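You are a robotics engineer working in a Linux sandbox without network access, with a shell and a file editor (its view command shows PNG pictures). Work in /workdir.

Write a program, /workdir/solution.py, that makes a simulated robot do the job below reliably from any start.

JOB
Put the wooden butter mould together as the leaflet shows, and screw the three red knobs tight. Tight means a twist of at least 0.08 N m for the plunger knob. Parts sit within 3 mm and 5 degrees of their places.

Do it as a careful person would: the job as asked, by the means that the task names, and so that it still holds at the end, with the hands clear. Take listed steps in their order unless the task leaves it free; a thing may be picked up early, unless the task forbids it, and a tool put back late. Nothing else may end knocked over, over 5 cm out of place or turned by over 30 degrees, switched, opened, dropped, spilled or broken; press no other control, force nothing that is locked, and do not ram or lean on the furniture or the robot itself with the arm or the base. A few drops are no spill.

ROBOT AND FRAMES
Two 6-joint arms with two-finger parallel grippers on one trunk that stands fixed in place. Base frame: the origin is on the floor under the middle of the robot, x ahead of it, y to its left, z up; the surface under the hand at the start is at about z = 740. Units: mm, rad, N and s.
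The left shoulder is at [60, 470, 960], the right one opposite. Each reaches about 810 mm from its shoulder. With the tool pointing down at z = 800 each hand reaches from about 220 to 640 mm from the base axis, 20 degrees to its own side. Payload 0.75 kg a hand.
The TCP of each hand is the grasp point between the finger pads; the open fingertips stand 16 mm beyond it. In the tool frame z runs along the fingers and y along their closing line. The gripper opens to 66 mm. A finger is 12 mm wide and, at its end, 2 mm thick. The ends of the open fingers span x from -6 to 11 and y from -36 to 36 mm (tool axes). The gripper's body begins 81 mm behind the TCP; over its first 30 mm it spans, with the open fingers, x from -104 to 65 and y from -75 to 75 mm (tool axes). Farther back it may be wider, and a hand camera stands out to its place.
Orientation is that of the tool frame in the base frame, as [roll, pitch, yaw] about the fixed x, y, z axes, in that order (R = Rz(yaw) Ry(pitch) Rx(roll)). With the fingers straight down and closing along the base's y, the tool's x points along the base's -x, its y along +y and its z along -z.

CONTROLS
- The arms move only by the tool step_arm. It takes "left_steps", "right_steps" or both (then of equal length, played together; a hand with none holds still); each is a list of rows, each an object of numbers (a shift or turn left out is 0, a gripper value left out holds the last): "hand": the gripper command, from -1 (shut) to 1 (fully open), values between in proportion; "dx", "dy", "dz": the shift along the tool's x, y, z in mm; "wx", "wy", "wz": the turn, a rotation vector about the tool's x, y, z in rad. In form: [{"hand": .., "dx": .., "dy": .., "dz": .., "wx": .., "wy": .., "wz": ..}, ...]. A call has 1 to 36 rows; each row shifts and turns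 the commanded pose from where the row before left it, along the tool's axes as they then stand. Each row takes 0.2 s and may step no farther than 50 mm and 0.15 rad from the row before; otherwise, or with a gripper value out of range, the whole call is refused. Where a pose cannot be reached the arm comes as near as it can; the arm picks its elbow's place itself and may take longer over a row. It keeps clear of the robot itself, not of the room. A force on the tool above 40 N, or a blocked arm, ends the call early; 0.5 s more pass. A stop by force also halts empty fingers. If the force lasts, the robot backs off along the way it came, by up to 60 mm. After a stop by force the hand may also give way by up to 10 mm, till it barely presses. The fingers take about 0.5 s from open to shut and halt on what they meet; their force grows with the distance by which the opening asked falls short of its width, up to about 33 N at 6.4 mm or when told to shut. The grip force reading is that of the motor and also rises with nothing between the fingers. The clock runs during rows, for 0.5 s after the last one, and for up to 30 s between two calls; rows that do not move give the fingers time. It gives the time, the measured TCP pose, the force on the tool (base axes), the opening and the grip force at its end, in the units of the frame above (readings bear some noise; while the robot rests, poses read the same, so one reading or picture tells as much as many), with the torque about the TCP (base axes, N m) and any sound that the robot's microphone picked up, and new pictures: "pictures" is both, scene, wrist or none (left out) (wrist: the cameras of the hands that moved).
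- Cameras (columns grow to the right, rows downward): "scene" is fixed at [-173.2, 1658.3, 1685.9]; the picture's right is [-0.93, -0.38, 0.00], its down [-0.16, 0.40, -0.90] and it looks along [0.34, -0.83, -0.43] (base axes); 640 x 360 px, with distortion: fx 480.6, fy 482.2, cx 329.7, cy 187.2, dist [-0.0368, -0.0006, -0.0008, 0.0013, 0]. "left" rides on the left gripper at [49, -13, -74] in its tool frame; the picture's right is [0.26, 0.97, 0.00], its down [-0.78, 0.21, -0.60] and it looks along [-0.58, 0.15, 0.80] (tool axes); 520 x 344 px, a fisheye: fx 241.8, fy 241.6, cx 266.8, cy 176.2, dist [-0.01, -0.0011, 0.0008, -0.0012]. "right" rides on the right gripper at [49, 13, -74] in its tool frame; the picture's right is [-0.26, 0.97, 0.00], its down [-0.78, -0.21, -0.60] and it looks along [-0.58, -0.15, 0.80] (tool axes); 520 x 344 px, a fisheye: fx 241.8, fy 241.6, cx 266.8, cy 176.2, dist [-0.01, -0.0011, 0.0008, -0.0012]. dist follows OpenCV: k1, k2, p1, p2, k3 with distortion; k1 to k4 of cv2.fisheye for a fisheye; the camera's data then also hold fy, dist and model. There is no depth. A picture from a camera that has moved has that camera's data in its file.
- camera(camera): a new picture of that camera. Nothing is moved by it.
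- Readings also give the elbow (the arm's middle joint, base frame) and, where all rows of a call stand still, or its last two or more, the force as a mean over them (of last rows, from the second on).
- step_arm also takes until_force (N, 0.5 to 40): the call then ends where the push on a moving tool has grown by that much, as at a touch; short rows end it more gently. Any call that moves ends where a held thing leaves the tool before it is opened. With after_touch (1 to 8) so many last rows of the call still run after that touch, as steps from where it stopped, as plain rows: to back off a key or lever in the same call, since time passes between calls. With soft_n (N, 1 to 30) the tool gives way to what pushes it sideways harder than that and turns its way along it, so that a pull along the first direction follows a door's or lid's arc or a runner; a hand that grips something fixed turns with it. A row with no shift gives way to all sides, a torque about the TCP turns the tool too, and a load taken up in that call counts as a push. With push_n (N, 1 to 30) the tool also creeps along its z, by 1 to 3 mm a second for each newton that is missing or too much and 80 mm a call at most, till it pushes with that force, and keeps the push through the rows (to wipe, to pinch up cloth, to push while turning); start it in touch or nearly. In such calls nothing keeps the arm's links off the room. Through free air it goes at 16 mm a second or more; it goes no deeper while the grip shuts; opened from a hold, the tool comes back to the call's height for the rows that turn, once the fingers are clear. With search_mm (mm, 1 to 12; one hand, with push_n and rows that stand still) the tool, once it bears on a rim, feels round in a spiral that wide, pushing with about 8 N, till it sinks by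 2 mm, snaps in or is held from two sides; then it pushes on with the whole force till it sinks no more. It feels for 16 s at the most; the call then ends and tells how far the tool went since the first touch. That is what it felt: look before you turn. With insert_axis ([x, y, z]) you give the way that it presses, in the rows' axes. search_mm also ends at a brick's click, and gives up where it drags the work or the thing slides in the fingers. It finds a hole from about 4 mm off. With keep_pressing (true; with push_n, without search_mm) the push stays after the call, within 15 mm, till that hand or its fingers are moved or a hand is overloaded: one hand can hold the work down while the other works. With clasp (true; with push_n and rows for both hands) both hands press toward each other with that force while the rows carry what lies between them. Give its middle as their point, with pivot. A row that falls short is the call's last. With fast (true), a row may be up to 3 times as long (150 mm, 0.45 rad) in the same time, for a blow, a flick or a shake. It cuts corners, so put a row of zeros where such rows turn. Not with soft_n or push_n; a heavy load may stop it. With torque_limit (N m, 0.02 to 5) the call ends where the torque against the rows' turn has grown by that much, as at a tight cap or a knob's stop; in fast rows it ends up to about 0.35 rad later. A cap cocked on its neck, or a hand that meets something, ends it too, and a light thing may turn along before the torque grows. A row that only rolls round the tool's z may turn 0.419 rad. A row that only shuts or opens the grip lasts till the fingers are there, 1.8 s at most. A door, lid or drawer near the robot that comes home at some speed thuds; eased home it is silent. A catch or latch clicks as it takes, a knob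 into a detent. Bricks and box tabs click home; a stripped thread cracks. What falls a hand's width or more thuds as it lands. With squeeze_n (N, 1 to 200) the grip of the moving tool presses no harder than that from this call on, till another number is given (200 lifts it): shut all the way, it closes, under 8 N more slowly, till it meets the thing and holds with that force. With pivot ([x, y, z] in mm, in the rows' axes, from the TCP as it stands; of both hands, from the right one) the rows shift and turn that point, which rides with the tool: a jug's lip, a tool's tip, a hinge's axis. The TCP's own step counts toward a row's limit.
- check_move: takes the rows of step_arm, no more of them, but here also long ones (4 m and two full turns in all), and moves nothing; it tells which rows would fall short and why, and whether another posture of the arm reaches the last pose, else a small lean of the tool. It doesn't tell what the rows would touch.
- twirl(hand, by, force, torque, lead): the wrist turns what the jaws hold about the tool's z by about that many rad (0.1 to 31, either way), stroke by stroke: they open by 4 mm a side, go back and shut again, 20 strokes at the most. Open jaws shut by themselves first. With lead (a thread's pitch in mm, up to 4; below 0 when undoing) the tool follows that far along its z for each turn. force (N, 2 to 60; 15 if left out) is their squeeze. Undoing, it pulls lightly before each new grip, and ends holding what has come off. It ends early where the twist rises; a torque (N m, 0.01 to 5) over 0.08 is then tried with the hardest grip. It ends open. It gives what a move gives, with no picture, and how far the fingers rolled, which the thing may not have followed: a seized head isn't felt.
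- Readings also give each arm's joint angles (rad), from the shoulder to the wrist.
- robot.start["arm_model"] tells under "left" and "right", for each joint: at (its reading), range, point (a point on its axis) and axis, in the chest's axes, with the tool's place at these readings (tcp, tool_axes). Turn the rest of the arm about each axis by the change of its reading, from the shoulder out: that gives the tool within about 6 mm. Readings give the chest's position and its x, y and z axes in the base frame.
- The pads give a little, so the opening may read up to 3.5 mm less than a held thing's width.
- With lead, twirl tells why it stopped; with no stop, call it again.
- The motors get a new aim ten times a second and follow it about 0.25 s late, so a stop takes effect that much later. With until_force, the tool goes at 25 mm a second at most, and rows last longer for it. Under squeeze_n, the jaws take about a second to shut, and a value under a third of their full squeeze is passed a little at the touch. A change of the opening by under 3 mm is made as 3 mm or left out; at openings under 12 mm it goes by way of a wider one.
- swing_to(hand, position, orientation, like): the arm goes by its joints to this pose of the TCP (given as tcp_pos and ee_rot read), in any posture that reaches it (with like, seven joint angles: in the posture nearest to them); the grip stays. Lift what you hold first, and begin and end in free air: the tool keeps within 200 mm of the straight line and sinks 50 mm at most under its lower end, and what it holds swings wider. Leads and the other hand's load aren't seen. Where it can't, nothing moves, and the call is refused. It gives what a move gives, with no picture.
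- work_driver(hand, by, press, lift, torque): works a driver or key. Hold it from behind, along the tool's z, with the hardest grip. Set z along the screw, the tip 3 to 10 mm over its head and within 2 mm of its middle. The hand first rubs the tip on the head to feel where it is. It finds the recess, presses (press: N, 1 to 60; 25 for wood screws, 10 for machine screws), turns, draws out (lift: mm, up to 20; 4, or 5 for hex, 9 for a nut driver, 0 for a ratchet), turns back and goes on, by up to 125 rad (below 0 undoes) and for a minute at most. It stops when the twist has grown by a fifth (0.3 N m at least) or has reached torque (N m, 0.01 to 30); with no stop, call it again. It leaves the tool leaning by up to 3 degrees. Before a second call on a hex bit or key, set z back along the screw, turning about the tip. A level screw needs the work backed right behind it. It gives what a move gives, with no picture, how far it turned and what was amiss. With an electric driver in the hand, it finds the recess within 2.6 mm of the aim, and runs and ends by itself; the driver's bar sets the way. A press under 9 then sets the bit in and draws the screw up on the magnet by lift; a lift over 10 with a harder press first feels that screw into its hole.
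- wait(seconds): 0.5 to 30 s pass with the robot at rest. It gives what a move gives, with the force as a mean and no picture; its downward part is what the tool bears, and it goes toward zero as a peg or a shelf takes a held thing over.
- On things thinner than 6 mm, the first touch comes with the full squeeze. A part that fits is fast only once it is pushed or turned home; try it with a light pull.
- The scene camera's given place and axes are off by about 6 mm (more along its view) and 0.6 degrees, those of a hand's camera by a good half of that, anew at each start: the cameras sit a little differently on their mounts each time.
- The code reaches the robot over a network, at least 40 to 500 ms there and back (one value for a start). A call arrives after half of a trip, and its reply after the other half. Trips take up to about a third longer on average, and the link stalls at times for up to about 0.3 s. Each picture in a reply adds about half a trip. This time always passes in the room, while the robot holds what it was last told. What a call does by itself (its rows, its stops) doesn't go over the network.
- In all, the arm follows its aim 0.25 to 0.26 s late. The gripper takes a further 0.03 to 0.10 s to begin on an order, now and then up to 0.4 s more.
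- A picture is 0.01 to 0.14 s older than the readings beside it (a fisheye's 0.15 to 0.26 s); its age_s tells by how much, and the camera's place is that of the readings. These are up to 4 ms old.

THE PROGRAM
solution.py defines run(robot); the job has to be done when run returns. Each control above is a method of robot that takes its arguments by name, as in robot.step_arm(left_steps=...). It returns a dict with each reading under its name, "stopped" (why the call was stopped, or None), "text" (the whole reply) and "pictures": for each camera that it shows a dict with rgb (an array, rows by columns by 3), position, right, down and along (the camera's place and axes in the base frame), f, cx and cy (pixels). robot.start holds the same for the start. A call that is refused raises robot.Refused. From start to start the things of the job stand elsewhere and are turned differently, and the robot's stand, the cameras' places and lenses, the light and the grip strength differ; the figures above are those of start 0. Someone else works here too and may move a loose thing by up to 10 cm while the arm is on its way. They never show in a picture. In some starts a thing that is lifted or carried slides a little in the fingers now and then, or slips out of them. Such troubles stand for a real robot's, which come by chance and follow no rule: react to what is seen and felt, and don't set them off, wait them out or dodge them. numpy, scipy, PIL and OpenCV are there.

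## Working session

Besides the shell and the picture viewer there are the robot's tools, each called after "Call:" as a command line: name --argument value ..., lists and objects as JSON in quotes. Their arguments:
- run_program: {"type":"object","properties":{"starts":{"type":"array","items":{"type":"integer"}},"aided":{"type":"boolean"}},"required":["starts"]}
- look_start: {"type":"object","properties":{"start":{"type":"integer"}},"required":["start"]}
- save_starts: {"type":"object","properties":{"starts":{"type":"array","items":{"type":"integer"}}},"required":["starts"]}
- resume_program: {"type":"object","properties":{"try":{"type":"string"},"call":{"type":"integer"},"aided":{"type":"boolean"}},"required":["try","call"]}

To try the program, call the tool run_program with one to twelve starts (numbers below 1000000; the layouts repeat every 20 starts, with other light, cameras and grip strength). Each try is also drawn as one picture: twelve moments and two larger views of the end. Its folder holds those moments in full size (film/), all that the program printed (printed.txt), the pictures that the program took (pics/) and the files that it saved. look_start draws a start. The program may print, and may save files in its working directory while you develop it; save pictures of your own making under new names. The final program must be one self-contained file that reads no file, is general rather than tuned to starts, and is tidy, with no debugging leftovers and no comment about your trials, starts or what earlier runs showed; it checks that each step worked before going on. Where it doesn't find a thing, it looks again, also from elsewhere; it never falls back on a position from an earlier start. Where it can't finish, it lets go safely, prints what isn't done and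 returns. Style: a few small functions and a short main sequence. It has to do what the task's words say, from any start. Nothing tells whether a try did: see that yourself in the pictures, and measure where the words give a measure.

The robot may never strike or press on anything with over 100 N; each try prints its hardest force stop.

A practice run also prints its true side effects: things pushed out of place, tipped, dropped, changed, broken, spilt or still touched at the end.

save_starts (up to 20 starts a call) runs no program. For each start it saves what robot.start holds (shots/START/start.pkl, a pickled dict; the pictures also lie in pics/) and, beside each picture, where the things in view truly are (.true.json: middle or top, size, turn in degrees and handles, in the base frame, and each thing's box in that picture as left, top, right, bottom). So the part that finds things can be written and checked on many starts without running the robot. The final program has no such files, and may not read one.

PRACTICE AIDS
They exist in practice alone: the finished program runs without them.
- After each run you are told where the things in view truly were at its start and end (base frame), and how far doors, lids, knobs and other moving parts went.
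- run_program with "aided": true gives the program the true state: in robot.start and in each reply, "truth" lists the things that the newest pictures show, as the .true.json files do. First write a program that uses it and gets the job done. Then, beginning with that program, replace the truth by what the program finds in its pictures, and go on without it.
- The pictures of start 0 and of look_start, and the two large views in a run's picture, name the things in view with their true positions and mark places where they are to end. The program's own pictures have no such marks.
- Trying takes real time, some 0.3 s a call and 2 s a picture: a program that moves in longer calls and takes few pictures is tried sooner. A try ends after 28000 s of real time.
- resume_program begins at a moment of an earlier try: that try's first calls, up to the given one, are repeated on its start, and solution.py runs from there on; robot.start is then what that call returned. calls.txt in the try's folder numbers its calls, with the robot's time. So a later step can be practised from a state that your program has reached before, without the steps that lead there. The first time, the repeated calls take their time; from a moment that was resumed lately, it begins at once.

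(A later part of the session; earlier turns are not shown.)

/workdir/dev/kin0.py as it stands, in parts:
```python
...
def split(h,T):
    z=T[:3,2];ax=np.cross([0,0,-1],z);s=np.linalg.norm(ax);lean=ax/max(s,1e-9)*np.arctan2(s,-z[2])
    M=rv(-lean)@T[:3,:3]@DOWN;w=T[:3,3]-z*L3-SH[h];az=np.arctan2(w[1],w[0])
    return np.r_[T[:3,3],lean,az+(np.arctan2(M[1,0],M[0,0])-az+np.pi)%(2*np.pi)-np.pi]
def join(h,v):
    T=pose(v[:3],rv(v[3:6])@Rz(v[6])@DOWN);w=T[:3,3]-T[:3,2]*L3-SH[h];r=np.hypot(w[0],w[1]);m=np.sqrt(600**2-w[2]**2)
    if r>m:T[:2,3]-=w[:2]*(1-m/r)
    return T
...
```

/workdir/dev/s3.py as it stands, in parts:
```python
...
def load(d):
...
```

```bash
cd /workdir; for k in 40 41 43 14 15 16 18 19; do echo "== $k"; grep -E 'PRINT|TEXT|Traceback|BLOCKED|tight|cpu' runs/027_start$k/trace.txt | grep -v 'torque grew' | cut -c1-170 | head -40; done; ls runs/027_start40 | grep -v -E 'ov_|snap_'
```

```text
== 40
[597 t833]   BLOCKED 2.8 in 4 Fz 6.7 [ 1.16  0.65  2.81  0.17  0.17 -0.26]
[858 t1200] PRINT Trying again: the knob is not where it was.
[907 t1281]   BLOCKED 10.8 in 5 Fz 10.2 [ 0.46  2.79 10.76 -0.64  1.82  0.24]
[917 t1293]   BLOCKED 10.1 in 4 Fz 6.0 [ 2.63  2.28 10.1  -1.15  0.5  -0.16]
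[933 t1309]   BLOCKED 9.7 in 10 Fz 10.6 [ 0.49  0.33  9.72 -0.88  1.14 -0.06]
[941 t1320] PRINT Trying again: the knob sits askew in the fingers.
[951 t1335]   BLOCKED 2.7 in 4 Fz 6.7 [ 0.67  0.53  2.67  0.45 -0.34  0.21]
[982 t1378]   BLOCKED 6.1 in 4 Fz 6.7 [ 0.88  1.82  6.09 -0.7   0.43  0.11]
[1166 t1568] tight False
[1360 t1798] tight True
[1398 t1849]   BLOCKED 7.9 in 8 Fz 6.6 [ 0.46  1.41  7.93  0.8  -0.22  0.13]
[1596 t2098] tight False
[1662 t2169] tight True
[1734 t2267]   BLOCKED 6.2 in 10 Fz 14.4 [1.29 1.14 6.17 0.56 0.01 0.43]
[1938 t2525] tight False
[2115 t2697] tight False
[2297 t2872] tight False
[2299 t2875] PRINT Stopped, as DEV LIMIT. Not done: fit the next knob.
[2303 t2883] cpu 173.4518697
== 41
[729 t1118]   BLOCKED 6.4 in 13 Fz 11.7 [ 0.86  1.44  6.44  0.65 -0.18 -0.33]
[817 t1284] tight True
[863 t1349]   BLOCKED 8.0 in 16 Fz 11.5 [ 1.5   0.79  8.01 -0.98 -0.43  0.29]
[982 t1548] tight True
[1052 t1660]   BLOCKED 8.8 in 7 Fz 6.1 [ 0.29  0.63  8.82 -0.34  0.43  0.28]
[1067 t1681]   BLOCKED 8.5 in 7 Fz 5.8 [ 0.07  0.04  8.55 -0.33  0.73  0.04]
[1085 t1705]   BLOCKED 7.7 in 10 Fz 10.8 [ 0.51  0.83  7.71  0.25 -0.25  0.56]
[1101 t1727]   BLOCKED 5.2 in 8 Fz 8.9 [ 1.34 -0.86  5.21  0.24 -0.   -0.37]
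[1281 t1942] tight False
[1466 t2184] tight False
[1545 t2289] tight True
[1547 t2292] PRINT The mould is together and its knobs are tight.
[1551 t2302] cpu 122.821366064
== 43
[325 t467]   BLOCKED 24.9 in 13 Fz 8.7 [ 1.07  0.18 24.92 -0.14 -0.61  0.18]
[485 t646]   BLOCKED 3.1 in 4 Fz 5.9 [ 0.33  0.4   3.08  0.53 -0.04 -0.08]
[674 t865]   BLOCKED 2.9 in 5 Fz 6.3 [ 2.23 -0.68  2.93 -0.21 -0.7   0.72]
[850 t1092]   BLOCKED 6.1 in 8 Fz 8.0 [ 1.3   2.59  6.1   0.18 -0.25 -0.42]
[1018 t1296] tight True
[1052 t1340]   BLOCKED 2.9 in 5 Fz 7.6 [ 3.1   1.96  2.93  0.04 -0.31  0.46]
[1094 t1386]   BLOCKED 6.6 in 12 Fz 9.7 [ 1.42  0.32  6.61 -0.91  1.09  0.05]
[1222 t1560] tight True
[1296 t1653]   BLOCKED 5.6 in 10 Fz 11.4 [ 0.03 -0.83  5.59  0.19  0.79 -0.15]
[1503 t1891] tight True
[1505 t1893] PRINT The mould is together and its knobs are tight.
[1509 t1901] cpu 143.043146018
== 14
[336 t444]   BLOCKED 18.6 in 16 Fz 8.6 [-0.08  1.51 18.61  0.35 -1.07 -0.08]
[723 t874]   BLOCKED 9.0 in 11 Fz 7.7 [ 0.3   0.22  8.96  0.47 -0.42 -0.05]
[744 t897]   BLOCKED 6.9 in 13 Fz 6.3 [0.04 0.82 6.9  0.47 0.06 0.37]
[944 t1120] tight False
[1116 t1264] tight True
[1188 t1346]   BLOCKED 6.2 in 11 Fz 11.3 [ 0.99  0.09  6.23 -0.22  0.5  -0.63]
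[1378 t1540] tight False
[1553 t1690] tight False
[1634 t1768] tight True
[1705 t1856]   BLOCKED 5.9 in 9 Fz 13.9 [1.02 1.09 5.89 0.66 0.28 0.13]
[1801 t2000] tight True
[1803 t2003] PRINT The mould is together and its knobs are tight.
[1807 t2011] cpu 127.89310517199999
== 15
[411 t568]   BLOCKED 25.4 in 10 Fz 7.9 [-0.11 -0.54 25.4   0.02 -0.44  0.23]
[604 t802]    TEXT step_arm stopped in row 8 (left hand): the held thing left the tool; the commanded pose is now the measured one ['stopped in row 8 (left hand): the hel
[604 t802] PRINT Trying again: the left arm stopped (stopped in row 8 (left hand): the held thing left the tool; the commanded pose is now the measured one).
[814 t1096]   BLOCKED 9.3 in 11 Fz 7.3 [ 0.55 -0.17  9.33 -0.02  0.31  0.35]
[831 t1115]   BLOCKED 9.1 in 9 Fz 6.2 [-0.1   0.9   9.1  -0.4  -0.02 -0.02]
[845 t1132]   BLOCKED 8.5 in 6 Fz 9.1 [ 0.82 -0.25  8.53 -0.81  0.04 -0.09]
[865 t1154]   BLOCKED 7.6 in 12 Fz 13.8 [ 1.04  1.77  7.63  0.16 -0.14 -0.36]
[886 t1177]   BLOCKED 9.6 in 13 Fz 8.3 [ 0.11  0.38  9.62 -1.2   0.36  0.43]
[901 t1195]   BLOCKED 8.7 in 7 Fz 11.7 [ 0.62  0.92  8.66 -0.55  0.09 -0.39]
[920 t1216]   BLOCKED 9.0 in 11 Fz 12.9 [ 1.47  2.27  8.99  0.83 -0.56 -0.04]
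[935 t1234]   BLOCKED 8.4 in 7 Fz 5.8 [-0.42 -0.01  8.4  -0.57  0.55 -0.22]
[954 t1255]   BLOCKED 6.9 in 11 Fz 7.5 [-0.59  0.34  6.88  0.56 -0.05  0.25]
[1057 t1416] tight True
[1093 t1461]   BLOCKED 7.1 in 9 Fz 10.0 [-0.87  0.86  7.11 -1.18  1.27  0.44]
[1278 t1657] tight False
[1362 t1775] tight True
[1401 t1826]   BLOCKED 8.5 in 10 Fz 6.2 [ 0.13 -0.86  8.53 -0.41 -0.16 -0.3 ]
[1423 t1851]   BLOCKED 4.5 in 14 Fz 9.2 [ 1.74  1.31  4.55  0.03 -0.36  0.14]
[1518 t2008] tight True
[1520 t2010] PRINT The mould is together and its knobs are tight.
[1524 t2019] cpu 155.526997498
== 16
[115 t185]   BLOCKED 2.3 in 5 Fz 9.9 [ 1.6   1.07  2.28 -0.36 -0.18 -0.35]
[390 t523] PRINT Trying again: the mould is not where it was.
[400 t537]   BLOCKED 2.5 in 4 Fz 8.3 [ 0.14  0.75  2.52 -0.6   0.42 -0.14]
[445 t601] PRINT Trying again: the mould is not where it was.
[455 t615]   BLOCKED 2.3 in 4 Fz 7.3 [-0.05 -0.28  2.34 -0.03  0.33 -0.05]
[806 t1054]    TEXT step_arm stopped in row 7 (left hand): the held thing left the tool; the commanded pose is now the measured one ['stopped in row 7 (left hand): the he
[806 t1054] PRINT Trying again: the left arm stopped (stopped in row 7 (left hand): the held thing left the tool; the commanded pose is now the measured one).
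[927 t1205]   BLOCKED 6.3 in 13 Fz 12.8 [ 0.78  0.06  6.26 -1.26  1.48 -0.49]
[1043 t1370] tight True
[1090 t1427]   BLOCKED 8.9 in 18 Fz 10.1 [2.34 2.41 8.89 0.13 0.81 0.55]
[1108 t1446]   BLOCKED 7.8 in 10 Fz 6.1 [ 0.4   0.52  7.77 -0.43  0.71  0.1 ]
[1199 t1589] tight True
[1233 t1632]   BLOCKED 2.9 in 8 Fz 6.4 [-1.38  0.17  2.92 -0.4   1.17 -0.62]
[1275 t1682]   BLOCKED 6.4 in 15 Fz 9.1 [ 1.76  0.43  6.35  0.97 -0.29  0.58]
[1461 t1873] tight False
[1550 t1983] tight True
[1552 t1986] PRINT The mould is together and its knobs are tight.
[1556 t1994] cpu 160.413349375
== 18
[119 t180]   BLOCKED 2.6 in 5 Fz 13.3 [ 0.71 -0.52  2.61 -0.29  0.31  0.03]
[395 t513]   BLOCKED 20.2 in 14 Fz 12.0 [ 0.04  1.86 20.18  0.63 -0.03  0.19]
[765 t954]   BLOCKED 18.5 in 20 Fz 12.9 [ 0.52 -1.42 18.48 -0.1   0.17  0.23]
[828 t1022]   BLOCKED 5.9 in 11 Fz 11.1 [ 0.78  0.5   5.89 -0.01  0.2   0.09]
[976 t1211] tight True
[1012 t1254]   BLOCKED 6.2 in 9 Fz 8.7 [ 1.45 -0.7   6.24 -1.51  0.15  0.32]
[1195 t1419] tight False
[1317 t1567] tight True
[1356 t1615]   BLOCKED 7.1 in 10 Fz 5.8 [-0.49  0.79  7.13 -1.46  0.55  0.09]
[1446 t1759] tight True
[1448 t1762] PRINT The mould is together and its knobs are tight.
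[1452 t1770] cpu 143.234657158
== 19
[118 t190]   BLOCKED 2.5 in 5 Fz 7.0 [ 1.96  1.92  2.51 -0.98 -0.03  0.1 ]
[437 t594]   BLOCKED 2.7 in 4 Fz 8.8 [ 0.33 -0.66  2.71  0.62  0.52  0.39]
[706 t950]   BLOCKED 18.8 in 4 Fz 9.3 [-0.53 -0.43 18.77  0.39  0.23 -0.29]
[727 t971]   BLOCKED 9.5 in 15 Fz 14.4 [ 0.46  0.03  9.48 -0.04  0.09  0.01]
[744 t988]   BLOCKED 9.8 in 11 Fz 10.3 [-0.42 -0.44  9.79 -2.32 -1.2   0.4 ]
[805 t1060]   BLOCKED 8.1 in 11 Fz 7.8 [-0.59 -0.89  8.06 -1.61  1.66  0.43]
[990 t1247] tight False
[1120 t1403] tight True
[1160 t1449]   BLOCKED 8.2 in 11 Fz 6.9 [-0.01  0.39  8.21 -1.3   1.28  0.28]
[1275 t1616] tight True
[1313 t1661]   BLOCKED 5.5 in 13 Fz 13.6 [0.93 1.42 5.51 0.5  0.4  0.29]
[1506 t1881] tight False
[1592 t1973] tight True
[1594 t1975] PRINT The mould is together and its knobs are tight.
[1598 t1983] cpu 131.169809431
calls.txt
film
film.png
log.pkl
pics
printed.txt
solution.py
trace.txt
```

View /workdir/runs/027_start40/film.png

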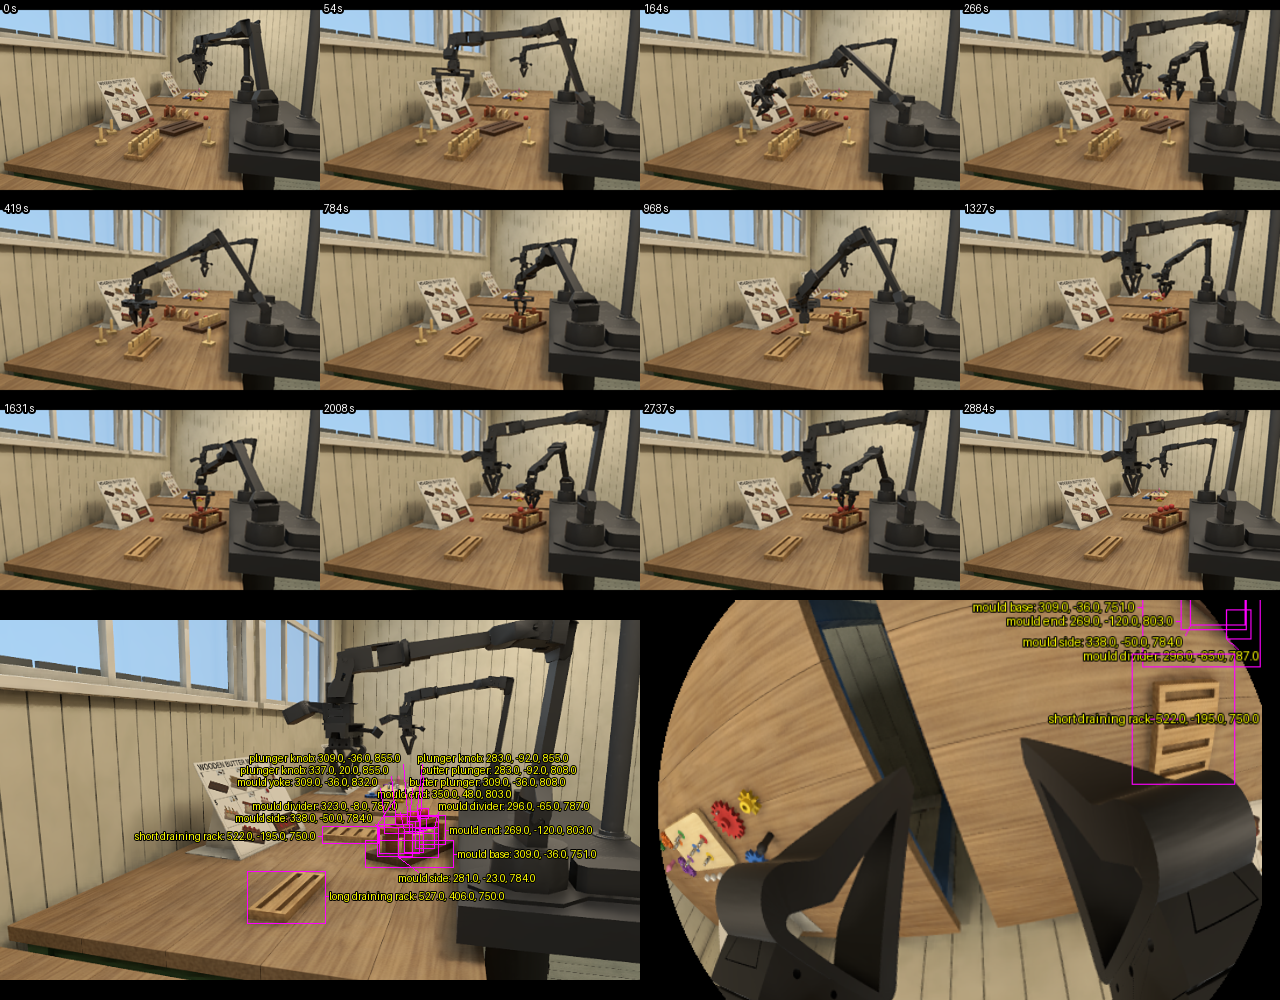

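```bash
cd /workdir; cat dev/q1.py; cat dev/tt.py; cat dev/tr.sh; cat > dev/q3.py <<'E'
import sys,re
for run in sys.argv[1:]:
    print('==',run)
    cur=[]
    for l in open(f'/workdir/runs/{run}/trace.txt'):
        if ' twist ' in l and 'TEXT' not in l: cur.append(float(l.split()[-1]))
        elif '] tight' in l:
            print(l.strip(), 'fr',cur[0], ' '.join(f'{100*(c-cur[0]):.0f}' for c in cur[1:])); cur=[]
E
python3 dev/q3.py 027_start{40,41,43,14,15,16,18,19} 026_start{20,22,33}
```

```text
import pickle,sys,numpy as np
np.set_printoptions(precision=2,suppress=True,linewidth=220)
L=pickle.load(open(f'/workdir/runs/{sys.argv[1]}/log.pkl','rb'))
h=sys.argv[2]
for i in range(int(sys.argv[3]),int(sys.argv[4])+1):
    n,k,r=L[i]
    rows=k.get(h+'_steps',[])
    d=f"{len(rows)}x{ {a:round(b,2) for a,b in rows[0].items()} }" if rows and len(rows[0])<3 else n
    T=[(t['name'].split()[-1],*np.round(t['centre'],1),round(t['yaw'])) for t in r.get('truth',[]) if any(x in t['name'] for x in sys.argv[5].split(','))] if len(sys.argv)>5 else ''
    print(i,d,np.array(r[h+'_tcp_pos']),np.array(r[h+'_ft_force']),r[h+'_ft_torque'][2],r[h+'_opening'],r[h+'_joint angles'][-1],*[' '.join(map(str,t)) for t in T])
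"truth at calls: tt.py run name-part calls..."
import pickle,sys
L=pickle.load(open(f'/workdir/runs/{sys.argv[1]}/log.pkl','rb'))
for i in sys.argv[3:]:
    print(i,*[(t['name'].split()[-1],*map(round,t['centre']),'yaw',round(t['yaw']),t['tilt'],*map(round,t['foot_top_z'])) for t in L[int(i)][2]['truth'] if any(n in t['name'] for n in sys.argv[2].split(','))])
#!/bin/sh
# tr.sh run from to
awk -v a=$2 -v b=$3 '{n=substr($1,2)+0} n>=a&&n<=b' runs/$1/trace.txt | cut -c1-${W:-150}
== 027_start40
[1166 t1568] tight False fr 0.027 -3 2 -2 -1 1 1 -1 3 1 2 0 0 5 -1 3 2 3 -2 2 1
[1360 t1798] tight True fr 0.03 -2 -6 -1 3 -4 -0 1 0 -1 -0 -1 2 5 3 6 4 10 7 13 17
[1596 t2098] tight False fr 0.05 -3 -2 -2 -2 -5 -1 1 0 -1 0 1 2 1 1 2 0 -0 0 -1 2
[1662 t2169] tight True fr 0.048 0 -1 -2 0 19
[1938 t2525] tight False fr 0.067 -4 -5 -4 -2 -4 -3 -2 -2 -1 -2 -0 1 -1 0 0 6 10 8 12 14
[2115 t2697] tight False fr 0.048 -1 -5 -3 -3 -1 2 5 6 4 2 2 -1 -4 0 -2 -1 -1 -1 -1 9
[2297 t2872] tight False fr 0.017 -2 5 -1 -2 3 2 11 12 10 4 3 1 5 2 2 5 5 5 8 12
== 027_start41
[817 t1284] tight True fr 0.002 4 6 10 30
[982 t1548] tight True fr 0.007 -2 2 1 2 -0 12 19
[1281 t1942] tight False fr 0.002 1 3 3 3 4 4 3 3 6 5 3 4 4 2 1 1 2 3 5 4
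[1466 t2184] tight False fr 0.012 3 4 2 3 1 1 1 -0 3 1 1 3 4 2 0 2 2 5 2 2
[1545 t2289] tight True fr 0.013 1 3 2 6 12 27
== 027_start43
[1018 t1296] tight True fr 0.01 1 1 2 3 5 6 7 7 10 11 13 14 14 17
[1222 t1560] tight True fr 0.0 -1 -3 4 -1 4 -2 1 8 17
[1503 t1891] tight True fr 0.04 -6 -6 -3 -2 -2 -3 -2 -1 2 2 4 4 1 6 5 10 12 14 14 16
== 027_start14
[944 t1120] tight False fr -0.003 6 5 0 4 6 9 2 -1 0 6 4 5 7 6 13 9 6 8 9 11
[1116 t1264] tight True fr 0.027 1 1 2 1 5 5 7 8 6 3 4 2 -3 -1 2 8 14 14 22
[1378 t1540] tight False fr 0.037 -3 -0 -1 0 -0 -1 -0 -3 2 2 -2 1 -2 -2 1 1 0 1 0 -1
[1553 t1690] tight False fr 0.025 1 2 -1 1 -1 -2 0 3 0 0 1 3 1 2 2 3 2 1 2 2
[1634 t1768] tight True fr 0.033 -1 -3 -0 -0 1 15 28
[1801 t2000] tight True fr 0.018 -1 2 -0 2 16
== 027_start15
[1057 t1416] tight True fr 0.0 0 0 -0 1 16
[1278 t1657] tight False fr 0.053 0 0 0 -0 1 -0 -0 1 -1 1 0 -1 1 0 1 1 0 1 -3 2
[1362 t1775] tight True fr 0.057 -2 0 13 27
[1518 t2008] tight True fr 0.01 2 4 11 8 16
== 027_start16
[1043 t1370] tight True fr 0.007 1 -1 0 3 3 9 27
[1199 t1589] tight True fr 0.01 3 4 11 30
[1461 t1873] tight False fr 0.038 -4 0 -0 0 1 2 1 2 3 1 2 -0 1 -3 2 0 3 -3 -2 1
[1550 t1983] tight True fr 0.03 -0 0 0 3 1 22
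== 027_start18
[976 t1211] tight True fr -0.012 2 2 4 3 5 5 5 10 9 7 15
[1195 t1419] tight False fr 0.042 -1 -2 -1 1 -1 1 -1 -1 0 0 0 -0 0 1 -1 -1 1 -2 0 -1
[1317 t1567] tight True fr 0.035 -2 -1 -1 -2 -1 0 6 10 12 18
[1446 t1759] tight True fr 0.033 2 -1 1 17
== 027_start19
[990 t1247] tight False fr -0.005 4 3 5 5 2 3 2 6 6 2 3 7 3 7 7 2 6 2 8 2
[1120 t1403] tight True fr -0.005 -0 5 1 4 0 2 5 6 9 14 15
[1275 t1616] tight True fr 0.023 -1 1 -0 2 4 5 25
[1506 t1881] tight False fr 0.002 -0 -0 4 3 1 1 2 3 2 3 4 3 2 2 6 3 7 4 6 3
[1592 t1973] tight True fr 0.022 2 1 0 1 1 6 26
== 026_start20
[929 t1355] tight True fr -0.003 -1 6 0 7 14 21
[1140 t1655] tight True fr -0.008 0 5 1 2 0 2 13 16
[1414 t1984] tight True fr -0.005 3 -2 1 -1 6 2 4 5 6 10 9 10 10 13 19
== 026_start22
[703 t1192] tight True fr 0.025 -0 1 -0 -0 2 9 25
[872 t1478] tight True fr 0.03 -2 -3 -3 -3 -1 11 25
[1145 t1897] tight False fr 0.005 -1 2 -1 2 1 6 1 1 0 2 5 10 11 14 15
[1240 t2014] tight True fr 0.005 0 1 2 2 0 4 6 14 17
== 026_start33
[760 t998] tight False fr 0.02 -4 0 1 2 1 3 4 4 5 5 8 9 8 2 -0
[894 t1113] tight False fr 0.008 0 1 4 8 -1 3 3 4 7 10 11 10 10 9 11
[982 t1192] tight True fr 0.005 1 2 2 0 2 4 6 24
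[1175 t1429] tight True fr -0.008 2 0 2 5 7 0 3 2 1 3 8 9 9 15
[1319 t1638] tight True fr 0.01 0 4 15
```

```bash
cd /workdir; cat > dev/q4.py <<'E'
"rolls and twists: q4.py run hand from to"
import pickle,sys,numpy as np
np.set_printoptions(precision=1,suppress=True,linewidth=220)
L=pickle.load(open(f'/workdir/runs/{sys.argv[1]}/log.pkl','rb'))
h=sys.argv[2]; z=[]
for i in range(int(sys.argv[3]),int(sys.argv[4])+1):
    n,k,r=L[i]
    rows=k.get(h+'_steps',[])
    if rows==[{'dz':0.0}] and not k.get('pictures'):
        z.append(r[h+'_ft_torque'][2]); continue
    if z: print('      mean',round(np.mean(z),3)); z=[]
    d=f"{len(rows)}x{ {a:round(b,2) for a,b in rows[0].items()} }" if rows and len(rows[0])<3 else n
    T=[(*np.round(t['centre'],1).tolist(),round(t['yaw'])) for t in r.get('truth',[]) if 'knob' in t['name'] and t['centre'][2]>840] if k.get('pictures') else ''
    print(i,d,np.array(r[h+'_tcp_pos']),np.array(r[h+'_ft_force']),r[h+'_ft_torque'][2],r[h+'_opening'],r[h+'_grasp_force'],r[h+'_joint angles'][-1],'STOP' if r['stopped'] else '',*T)
E
python3 dev/q4.py 027_start15 right 1093 1160; python3 dev/q4.py 027_start15 right 1275 1366
```

```text
1093 step_arm [284.5  53.1 867.8] [ 4.1  9.4 10. ] -0.02 29.1 33.2 -0.124 
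1094 step_arm [284.6  52.9 868.2] [2.7 5.2 1.4] -0.01 29.1 33.0 -0.124 
1095 4x{'wz': -0.23} [284.   53.2 867.8] [2.6 9.5 2. ] 0.01 29.8 33.0 -0.218 STOP
1096 11x{'wz': 0.28} [285.5  50.5 867.6] [-1.6 -7.1  3.3] 0.02 28.8 33.0 2.843 
1097 2x{'hand': 0.3} [285.5  50.5 867.3] [2.5 7.9 0.7] 0.01 42.8 0.0 2.848 
1098 step_arm [286.7  52.5 921.4] [ 0.7 -0.5 -3.5] 0.0 42.8 0.1 2.857 
1099 2x{'hand': 1.0} [286.3  53.1 924.8] [-0.8 -2.4 -4.1] -0.04 66.0 0.0 2.857 
1100 1x{'dz': 0.0} [286.3  53.1 924.8] [-1.6 -2.1 -3.8] -0.03 66.0 0.0 2.857  (282.0, 49.0, 862.0, -29) (279.0, -75.0, 855.0, -51)
1101 step_arm [286.3  53.1 924.9] [-0.8 -2.4 -3.2] -0.03 66.0 0.1 2.857 
1102 swing_to [286.4  53.2 925.1] [-1.1 -2.1 -4.5] 0.04 66.0 0.1 2.857 
1103 step_arm [ 378.1 -518.  1031.4] [-5.6  1.3 -3.9] -0.01 66.0 0.1 -0.154 
1104 swing_to [ 378.6 -519.3 1031.6] [-5.3  0.8 -2. ] -0.03 66.0 0.0 -0.155 
1105 step_arm [ 378.5 -518.  1017.4] [ 0.4 -1.1  3.3] 0.04 66.0 0.1 -0.148 
1106 swing_to [ 378.7 -518.  1016.6] [-0.1 -0.1  3.7] 0.0 66.0 0.1 -0.148 
1107 step_arm [ 378.7 -518.  1016.5] [ 1.2 -0.7  3.9] 0.0 66.0 0.1 -0.148 
1108 swing_to [ 378.7 -518.  1016.5] [ 0.7 -0.1  3.7] 0.04 66.0 0.1 -0.148 
1109 step_arm [ 378.7 -518.  1016.5] [ 0.5 -0.3  3.6] -0.02 66.0 0.1 -0.148 
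1110 step_arm [ 378.7 -518.  1016.5] [0.2 0.2 3.2] 0.01 66.0 0.1 -0.148  (282.0, 49.0, 862.0, -29) (279.0, -75.0, 855.0, -51)
1111 step_arm [ 378.7 -518.  1016.5] [ 0.7 -0.1  3.5] 0.05 66.0 0.1 -0.148 
1112 step_arm [ 378.7 -518.  1016.5] [ 0.1 -0.7  3.6] 0.01 66.0 0.0 -0.148 
1113 step_arm [ 378.7 -518.  1016.5] [-0.3  0.3  3. ] -0.01 66.0 0.1 -0.148 
1114 step_arm [ 378.7 -518.  1016.5] [0.  0.2 3.7] 0.03 66.0 0.0 -0.148 
1115 step_arm [ 378.7 -518.  1016.5] [ 0.6 -0.2  4. ] -0.01 66.0 0.1 -0.148 
1116 step_arm [ 378.7 -518.  1016.5] [ 1.  -0.5  3.1] 0.01 66.0 0.1 -0.148 
1117 step_arm [ 378.7 -518.  1016.5] [ 0.9 -0.2  4.1] 0.02 66.0 0.1 -0.148 
1118 step_arm [ 378.7 -518.  1016.5] [0.7 0.6 3. ] 0.01 66.0 0.1 -0.148 
1119 step_arm [ 378.7 -518.  1016.5] [1.3 0.  3.6] -0.02 66.0 0.0 -0.148 
1120 step_arm [ 378.7 -518.  1016.5] [ 1.4 -0.7  4.1] 0.01 66.0 0.0 -0.148 
1121 step_arm [ 378.7 -518.  1016.5] [-0.3 -0.2  4. ] 0.0 66.0 0.1 -0.148 
1122 step_arm [ 378.7 -518.  1016.5] [ 0.7 -0.7  3. ] 0.06 66.0 0.0 -0.148 
1123 step_arm [ 378.7 -518.  1016.5] [-0.2  0.3  3.8] -0.04 66.0 0.1 -0.148 
1124 step_arm [ 378.7 -518.  1016.5] [ 0.2 -0.4  2.4] 0.04 66.0 0.1 -0.148 
1125 step_arm [ 378.6 -518.  1016.5] [ 0.4 -0.5  2.4] -0.01 66.0 0.0 -0.148 
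1126 step_arm [ 378.6 -518.  1016.5] [0.5 0.2 2.1] 0.04 66.0 0.1 -0.148 
1127 step_arm [ 378.6 -518.  1016.4] [1.2 0.2 2.4] 0.04 66.0 0.2 -0.148 
1128 step_arm [ 378.6 -518.  1016.4] [-0.2  0.   2.9] 0.03 66.0 0.1 -0.148 
1129 step_arm [ 378.6 -518.  1016.4] [ 1.6 -1.1  3.9] 0.04 66.0 0.1 -0.148 
1130 step_arm [ 378.6 -518.  1016.4] [ 0.9 -0.1  3.5] 0.02 66.0 0.1 -0.148 
1131 step_arm [ 378.6 -518.  1016.4] [ 0.2 -0.1  3.3] 0.03 66.0 0.1 -0.148 
1132 step_arm [ 378.6 -518.  1016.4] [1.2 0.3 2.8] 0.02 66.0 0.0 -0.148 
1133 step_arm [ 378.6 -518.  1016.4] [0.4 0.  2.8] -0.03 66.0 0.1 -0.148 
1134 step_arm [ 378.6 -518.  1016.4] [ 0.8 -0.3  3.5] -0.01 66.0 0.0 -0.148 
1135 step_arm [ 378.6 -518.  1016.4] [0.1 0.5 2.1] 0.0 66.0 0.0 -0.148 
1136 step_arm [ 378.6 -518.  1016.4] [0.8 0.2 2.3] 0.0 66.0 0.1 -0.148 
1137 step_arm [ 378.6 -518.  1016.4] [0.5 0.1 3.4] 0.04 66.0 0.0 -0.148 
1138 step_arm [ 378.6 -518.  1016.4] [ 0.6 -0.8  3.5] 0.03 66.0 0.0 -0.148 
1139 step_arm [ 378.6 -518.  1016.4] [0.9 0.3 3. ] -0.01 66.0 0.0 -0.148 
1140 step_arm [ 378.6 -518.  1016.4] [ 0.6 -0.6  3.1] 0.03 66.0 0.0 -0.148 
1141 step_arm [ 378.6 -518.  1016.4] [ 0.4 -0.1  2.9] 0.0 66.0 0.1 -0.148 
1142 step_arm [ 378.6 -518.  1016.4] [0.7 0.1 3.5] 0.03 66.0 0.0 -0.148 
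1143 step_arm [ 378.6 -518.  1016.4] [ 0.9 -0.2  2.4] -0.01 66.0 0.0 -0.148 
1144 step_arm [ 378.6 -518.  1016.4] [0.2 0.  3.2] 0.03 66.0 0.0 -0.148 
1145 step_arm [ 378.6 -518.  1016.4] [ 0.7 -0.4  2.8] 0.02 66.0 0.1 -0.148 
1146 step_arm [ 378.6 -518.  1016.4] [ 0.9 -0.3  4.3] 0.03 66.0 0.0 -0.148 
1147 step_arm [ 378.6 -518.  1016.4] [0.6 0.2 3.1] 0.02 66.0 0.2 -0.148 
1148 step_arm [ 378.6 -518.  1016.4] [ 0.8 -0.4  3.7] 0.01 66.0 0.1 -0.148 
1149 step_arm [ 378.6 -518.  1016.4] [ 0.4 -0.1  3.6] 0.06 66.0 0.1 -0.148 
1150 step_arm [ 378.6 -518.  1016.4] [ 0.6 -0.3  3.7] 0.0 66.0 0.0 -0.148 
1151 step_arm [ 378.6 -518.  1016.4] [0.4 0.3 4. ] 0.02 66.0 0.1 -0.148 
1152 step_arm [ 378.6 -518.  1016.4] [ 0.1 -0.1  3.4] 0.01 66.0 0.1 -0.148 
1153 step_arm [ 378.6 -518.  1016.4] [ 0.2 -0.1  3.1] 0.01 66.0 0.0 -0.148 
1154 step_arm [ 378.6 -518.  1016.4] [1.4 0.  3.3] 0.03 66.0 0.0 -0.148 
1155 step_arm [ 378.6 -518.  1016.4] [ 0.8 -0.4  3.2] 0.03 66.0 0.1 -0.148 
1156 step_arm [ 378.6 -518.  1016.4] [0.7 0.3 2.6] 0.0 66.0 0.0 -0.148 
1157 step_arm [ 378.6 -518.  1016.4] [0.5 0.  3.4] 0.0 66.0 0.1 -0.148 
1158 step_arm [ 378.6 -518.  1016.4] [ 0.9 -0.4  2.8] 0.02 66.0 0.1 -0.148 
1159 step_arm [ 378.6 -518.  1016.4] [-0.1  0.4  3. ] 0.03 66.0 0.0 -0.148 
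1160 step_arm [ 378.6 -518.  1016.3] [0.8 0.4 2.6] 0.04 66.0 0.1 -0.148 
1275 step_arm [ 378.5 -517.9 1016.1] [-0.6 -0.7  2.9] -0.01 66.0 0.0 -0.148 
1276 step_arm [ 378.5 -517.9 1016.1] [-0.1 -0.8  2.1] 0.02 66.0 0.0 -0.148 
1277 step_arm [ 378.5 -517.9 1016.1] [ 0.3 -0.8  2.9] -0.02 66.0 0.0 -0.148 
1278 step_arm [ 378.5 -517.9 1016.1] [-0.6  0.4  3. ] 0.02 66.0 0.1 -0.148 
1279 step_arm [ 378.5 -517.9 1016.1] [0.5 0.6 2.5] 0.01 66.0 0.1 -0.148 
1280 step_arm [ 378.5 -517.9 1016.1] [ 0.4 -0.1  2.1] 0.0 66.0 0.0 -0.148  (281.0, 49.0, 860.0, 24) (278.0, -74.0, 855.0, -50)
1281 step_arm [ 378.5 -517.9 1016.1] [-0.3 -0.2  3.6] -0.01 66.0 0.2 -0.148 
1282 step_arm [ 378.5 -517.9 1016.1] [0.5 0.6 3.2] 0.0 66.0 0.0 -0.148 
1283 swing_to [ 378.5 -517.9 1016.1] [ 0.2 -1.   3.2] -0.03 66.0 0.0 -0.148 
1284 step_arm [ 378.5 -517.9 1016.1] [-0.2 -0.1  2.7] 0.0 66.0 0.1 -0.148 
1285 swing_to [ 378.5 -517.9 1016.1] [0.2 0.3 2.8] 0.02 66.0 0.2 -0.148 
1286 step_arm [ 378.5 -517.9 1016.1] [ 0.3 -0.6  2.2] 0.02 66.0 0.1 -0.148 
1287 step_arm [ 378.5 -517.9 1016.1] [-0.1 -0.9  3.2] 0.01 66.0 0.1 -0.148  (281.0, 49.0, 860.0, 24) (278.0, -74.0, 855.0, -50)
1288 step_arm [ 378.5 -517.9 1016.1] [ 0.  -0.2  1.9] 0.01 66.0 0.0 -0.148 
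1289 step_arm [ 378.5 -517.9 1016.1] [ 0.2 -0.3  3.2] -0.01 66.0 0.0 -0.148 
1290 step_arm [ 378.5 -517.9 1016.1] [0.3 0.6 3. ] 0.02 66.0 0.0 -0.148 
1291 step_arm [ 378.5 -517.9 1016.1] [-0.3  0.9  2.8] 0.0 66.0 0.1 -0.148 
1292 step_arm [ 378.5 -517.9 1016.1] [-0.2 -0.1  4.3] 0.02 66.0 0.1 -0.148 
1293 step_arm [ 378.3 -518.1 1015.8] [0.9 0.2 2.1] 0.01 66.0 0.1 -0.148 
1294 step_arm [ 378.3 -518.1 1015.8] [ 1.5 -0.4  2.8] -0.01 66.0 0.1 -0.148 
1295 step_arm [ 378.3 -518.1 1015.8] [0.  0.8 2.3] 0.01 66.0 0.1 -0.148 
1296 step_arm [ 378.3 -518.1 1015.8] [-0.5 -0.1  3. ] 0.01 66.0 0.0 -0.148 
1297 step_arm [ 378.3 -518.1 1015.8] [-0.1  0.2  2.6] 0.05 66.0 0.0 -0.148 
1298 step_arm [ 378.3 -518.1 1015.8] [0.5 1.3 2.8] 0.02 66.0 0.1 -0.148 
1299 step_arm [ 378.3 -518.1 1015.8] [-0.1 -0.8  2.7] 0.04 66.0 0.0 -0.148 
1300 step_arm [ 378.3 -518.1 1015.8] [0.4 0.7 2.3] -0.01 66.0 0.0 -0.148 
1301 step_arm [ 378.3 -518.1 1015.8] [ 0.1 -1.   2.7] 0.01 66.0 0.0 -0.148 
1302 step_arm [ 378.3 -518.1 1015.8] [ 0.5 -1.4  2.9] 0.02 66.0 0.0 -0.148 
1303 step_arm [ 378.3 -518.1 1015.8] [ 0.5 -0.7  2.4] -0.01 66.0 0.1 -0.148 
1304 step_arm [ 378.3 -518.1 1015.8] [-0.2 -0.8  3.1] 0.01 66.0 0.0 -0.148 
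1305 step_arm [ 378.3 -518.1 1015.8] [ 0.4 -0.4  2.8] 0.01 66.0 0.0 -0.148 
1306 step_arm [ 378.3 -518.1 1015.8] [0.3 0.1 2.8] 0.02 66.0 0.0 -0.148 
1307 step_arm [ 378.3 -518.1 1015.8] [-0.1 -0.1  3.3] 0.03 66.0 0.1 -0.148 
1308 step_arm [ 378.3 -518.1 1015.8] [0.5 0.3 2.9] -0.01 66.0 0.1 -0.148 
1309 step_arm [ 378.3 -518.1 1015.8] [ 1.6 -0.1  3.4] -0.01 66.0 0.1 -0.148 
1310 step_arm [ 378.3 -518.1 1015.8] [-0.4 -0.2  3.1] 0.01 66.0 0.0 -0.148 
1311 step_arm [ 378.3 -518.1 1015.8] [-0.2  0.1  2.9] 0.02 66.0 0.0 -0.148 
1312 step_arm [ 378.3 -518.1 1015.7] [ 0.7 -0.5  3.2] 0.0 66.0 0.1 -0.148 
1313 step_arm [ 378.3 -518.1 1015.7] [0.3 0.  2.2] 0.01 66.0 0.0 -0.148 
1314 step_arm [ 378.3 -518.1 1015.7] [ 0.4 -0.1  3.1] -0.04 66.0 0.1 -0.148 
1315 step_arm [ 378.3 -518.1 1015.7] [1.  0.3 2. ] 0.01 66.0 0.0 -0.148 
1316 step_arm [ 378.3 -518.1 1015.7] [0.7 0.  2.6] 0.03 66.0 0.1 -0.148 
1317 step_arm [ 378.2 -518.1 1015.7] [1.3 0.4 3.3] 0.03 66.0 0.0 -0.148 
1318 step_arm [ 378.3 -518.1 1015.7] [-3.7  0.7 -2.3] 0.0 66.0 0.1 -0.148 STOP
1319 step_arm [ 378.3 -518.1 1015.7] [-2.3  0.  -1.7] -0.01 66.0 0.1 -0.148 
1320 step_arm [ 378.3 -518.1 1015.7] [-2.5  0.  -2. ] -0.01 66.0 0.0 -0.148 
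1321 step_arm [ 378.3 -518.1 1015.7] [-3.1 -0.4 -2.3] 0.0 66.0 0.0 -0.148 
1322 step_arm [ 378.3 -518.1 1015.7] [-2.9  0.9 -2.7] -0.02 66.0 0.0 -0.148 
1323 step_arm [ 378.3 -518.1 1015.7] [-2.7  0.5 -2.8] 0.06 66.0 0.2 -0.148 
1324 step_arm [ 378.3 -518.1 1015.7] [-3.   0.5 -2.7] -0.01 66.0 0.1 -0.148 
1325 step_arm [ 378.3 -518.1 1015.7] [-1.8 -0.5 -1.8] -0.01 66.0 0.1 -0.148 
1326 step_arm [ 378.3 -518.1 1015.7] [-3.4 -0.1 -3.3] 0.01 66.0 0.0 -0.148 
1327 step_arm [ 378.3 -518.1 1015.7] [-2.9 -0.1 -2.2] -0.03 66.0 0.1 -0.148 
1328 step_arm [ 378.3 -518.1 1015.7] [-2.3 -0.6 -2.4] 0.01 66.0 0.1 -0.148 
1329 step_arm [ 378.3 -518.1 1015.7] [-3.4  0.8 -1.2] -0.02 66.0 0.0 -0.148 
1330 step_arm [ 378.3 -518.1 1015.7] [-3.5  0.6 -0.9] 0.01 66.0 0.0 -0.148 
1331 step_arm [ 378.3 -518.1 1015.7] [-3.2 -0.2 -2. ] -0.01 66.0 0.0 -0.148 
1332 step_arm [ 378.3 -518.1 1015.7] [-2.8  1.1 -2.2] 0.0 66.0 0.0 -0.148 
1333 step_arm [ 378.3 -518.1 1015.7] [-3.   0.4 -2.4] -0.01 66.0 0.0 -0.148 
1334 step_arm [ 378.3 -518.1 1015.7] [-3.   0.4 -1.3] -0.01 66.0 0.0 -0.148 
1335 step_arm [ 378.3 -518.1 1015.7] [-2.2  0.5 -2. ] 0.04 66.0 0.2 -0.148 
1336 step_arm [ 378.3 -518.1 1015.7] [-4.   0.5 -2.6] -0.02 66.0 0.1 -0.148 
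1337 step_arm [ 378.3 -518.1 1015.7] [-2.8  0.3 -1.9] 0.0 66.0 0.1 -0.148 
1338 step_arm [ 378.3 -518.1 1015.7] [-2.7  0.1 -2.2] 0.0 66.0 0.1 -0.148 
1339 step_arm [ 378.3 -518.1 1015.7] [-2.5 -0.6 -2.5] 0.0 66.0 0.1 -0.148 
1340 step_arm [ 378.3 -518.1 1015.7] [-2.1  0.2 -1.6] -0.01 66.0 0.1 -0.148 
1341 step_arm [ 378.3 -518.1 1015.7] [-2.9  0.8 -2.1] 0.02 66.0 0.1 -0.148 
1342 step_arm [ 378.3 -518.1 1015.7] [-2.8  0.8 -2.5] 0.0 66.0 0.2 -0.148 
1343 step_arm [ 378.3 -518.1 1015.7] [-2.1  0.6 -1.4] -0.03 66.0 0.1 -0.148 
1344 step_arm [ 378.3 -518.1 1015.7] [-2.9 -0.4 -1.4] 0.01 66.0 0.0 -0.148 
1345 step_arm [ 378.3 -518.1 1015.7] [-3.   0.3 -1.8] -0.01 66.0 0.1 -0.148 
1346 step_arm [ 378.3 -518.1 1015.7] [-3.5  0.6 -1.9] -0.02 66.0 0.0 -0.148 
1347 step_arm [ 378.3 -518.1 1015.7] [-3.3 -0.1 -1.3] 0.03 66.0 0.1 -0.148 
1348 step_arm [ 378.3 -518.1 1015.7] [-3.   0.7 -2.5] 0.0 66.0 0.0 -0.148 
1349 step_arm [ 378.3 -518.1 1015.7] [-1.5  0.1 -2.6] -0.01 66.0 0.1 -0.148 
1350 step_arm [ 378.3 -518.1 1015.7] [-2.8 -1.1 -2.4] -0.02 66.0 0.1 -0.148 
1351 step_arm [ 378.3 -518.1 1015.7] [-2.7  0.2 -2.4] -0.01 66.0 0.1 -0.148 
1352 step_arm [ 378.3 -518.1 1015.7] [-2.2  0.3 -1.8] 0.02 66.0 0.1 -0.148 
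1353 step_arm [ 378.3 -518.1 1015.7] [-1.8 -0.2 -2.7] -0.01 66.0 0.1 -0.148 
1354 step_arm [ 378.3 -518.1 1015.7] [-1.7  0.6 -2.3] -0.01 66.0 0.1 -0.148 
1355 step_arm [ 378.3 -518.1 1015.7] [-2.8  0.2 -1.6] -0.02 66.0 0.1 -0.148 
1356 step_arm [ 378.3 -518.1 1015.7] [-3.   0.6 -1.2] -0.02 66.0 0.1 -0.148 
1357 step_arm [ 378.3 -518.1 1015.7] [-2.7  0.6 -2.4] 0.0 66.0 0.1 -0.148 
1358 step_arm [ 378.3 -518.1 1015.7] [-2.9 -0.4 -1.5] 0.0 66.0 0.1 -0.148 
1359 step_arm [ 378.3 -518.1 1015.8] [-2.5  1.3 -1.3] 0.01 66.0 0.0 -0.148 
1360 step_arm [ 378.3 -518.1 1015.8] [-1.7  0.6 -2.1] -0.03 66.0 0.1 -0.148 
1361 step_arm [ 378.3 -518.1 1015.8] [-2.7  0.  -2. ] 0.01 66.0 0.0 -0.148 
1362 step_arm [ 378.3 -518.1 1015.8] [-3.  -0.9 -1.5] -0.03 66.0 0.1 -0.148 
1363 step_arm [ 378.3 -518.1 1015.8] [-3.2  0.5 -2.8] 0.0 66.0 0.1 -0.148 
1364 step_arm [ 378.3 -518.1 1015.8] [-2.6  1.  -3. ] -0.01 66.0 0.0 -0.148  (282.0, 49.0, 855.0, 135) (278.0, -74.0, 855.0, -50)
1365 2x{'hand': 0.3} [ 378.3 -518.1 1015.8] [-3.2  1.1 -2.7] -0.02 42.8 0.0 -0.148 
1366 swing_to [ 378.3 -518.1 1015.8] [-3.1  0.2 -3. ] -0.02 42.8 0.1 -0.148 
```

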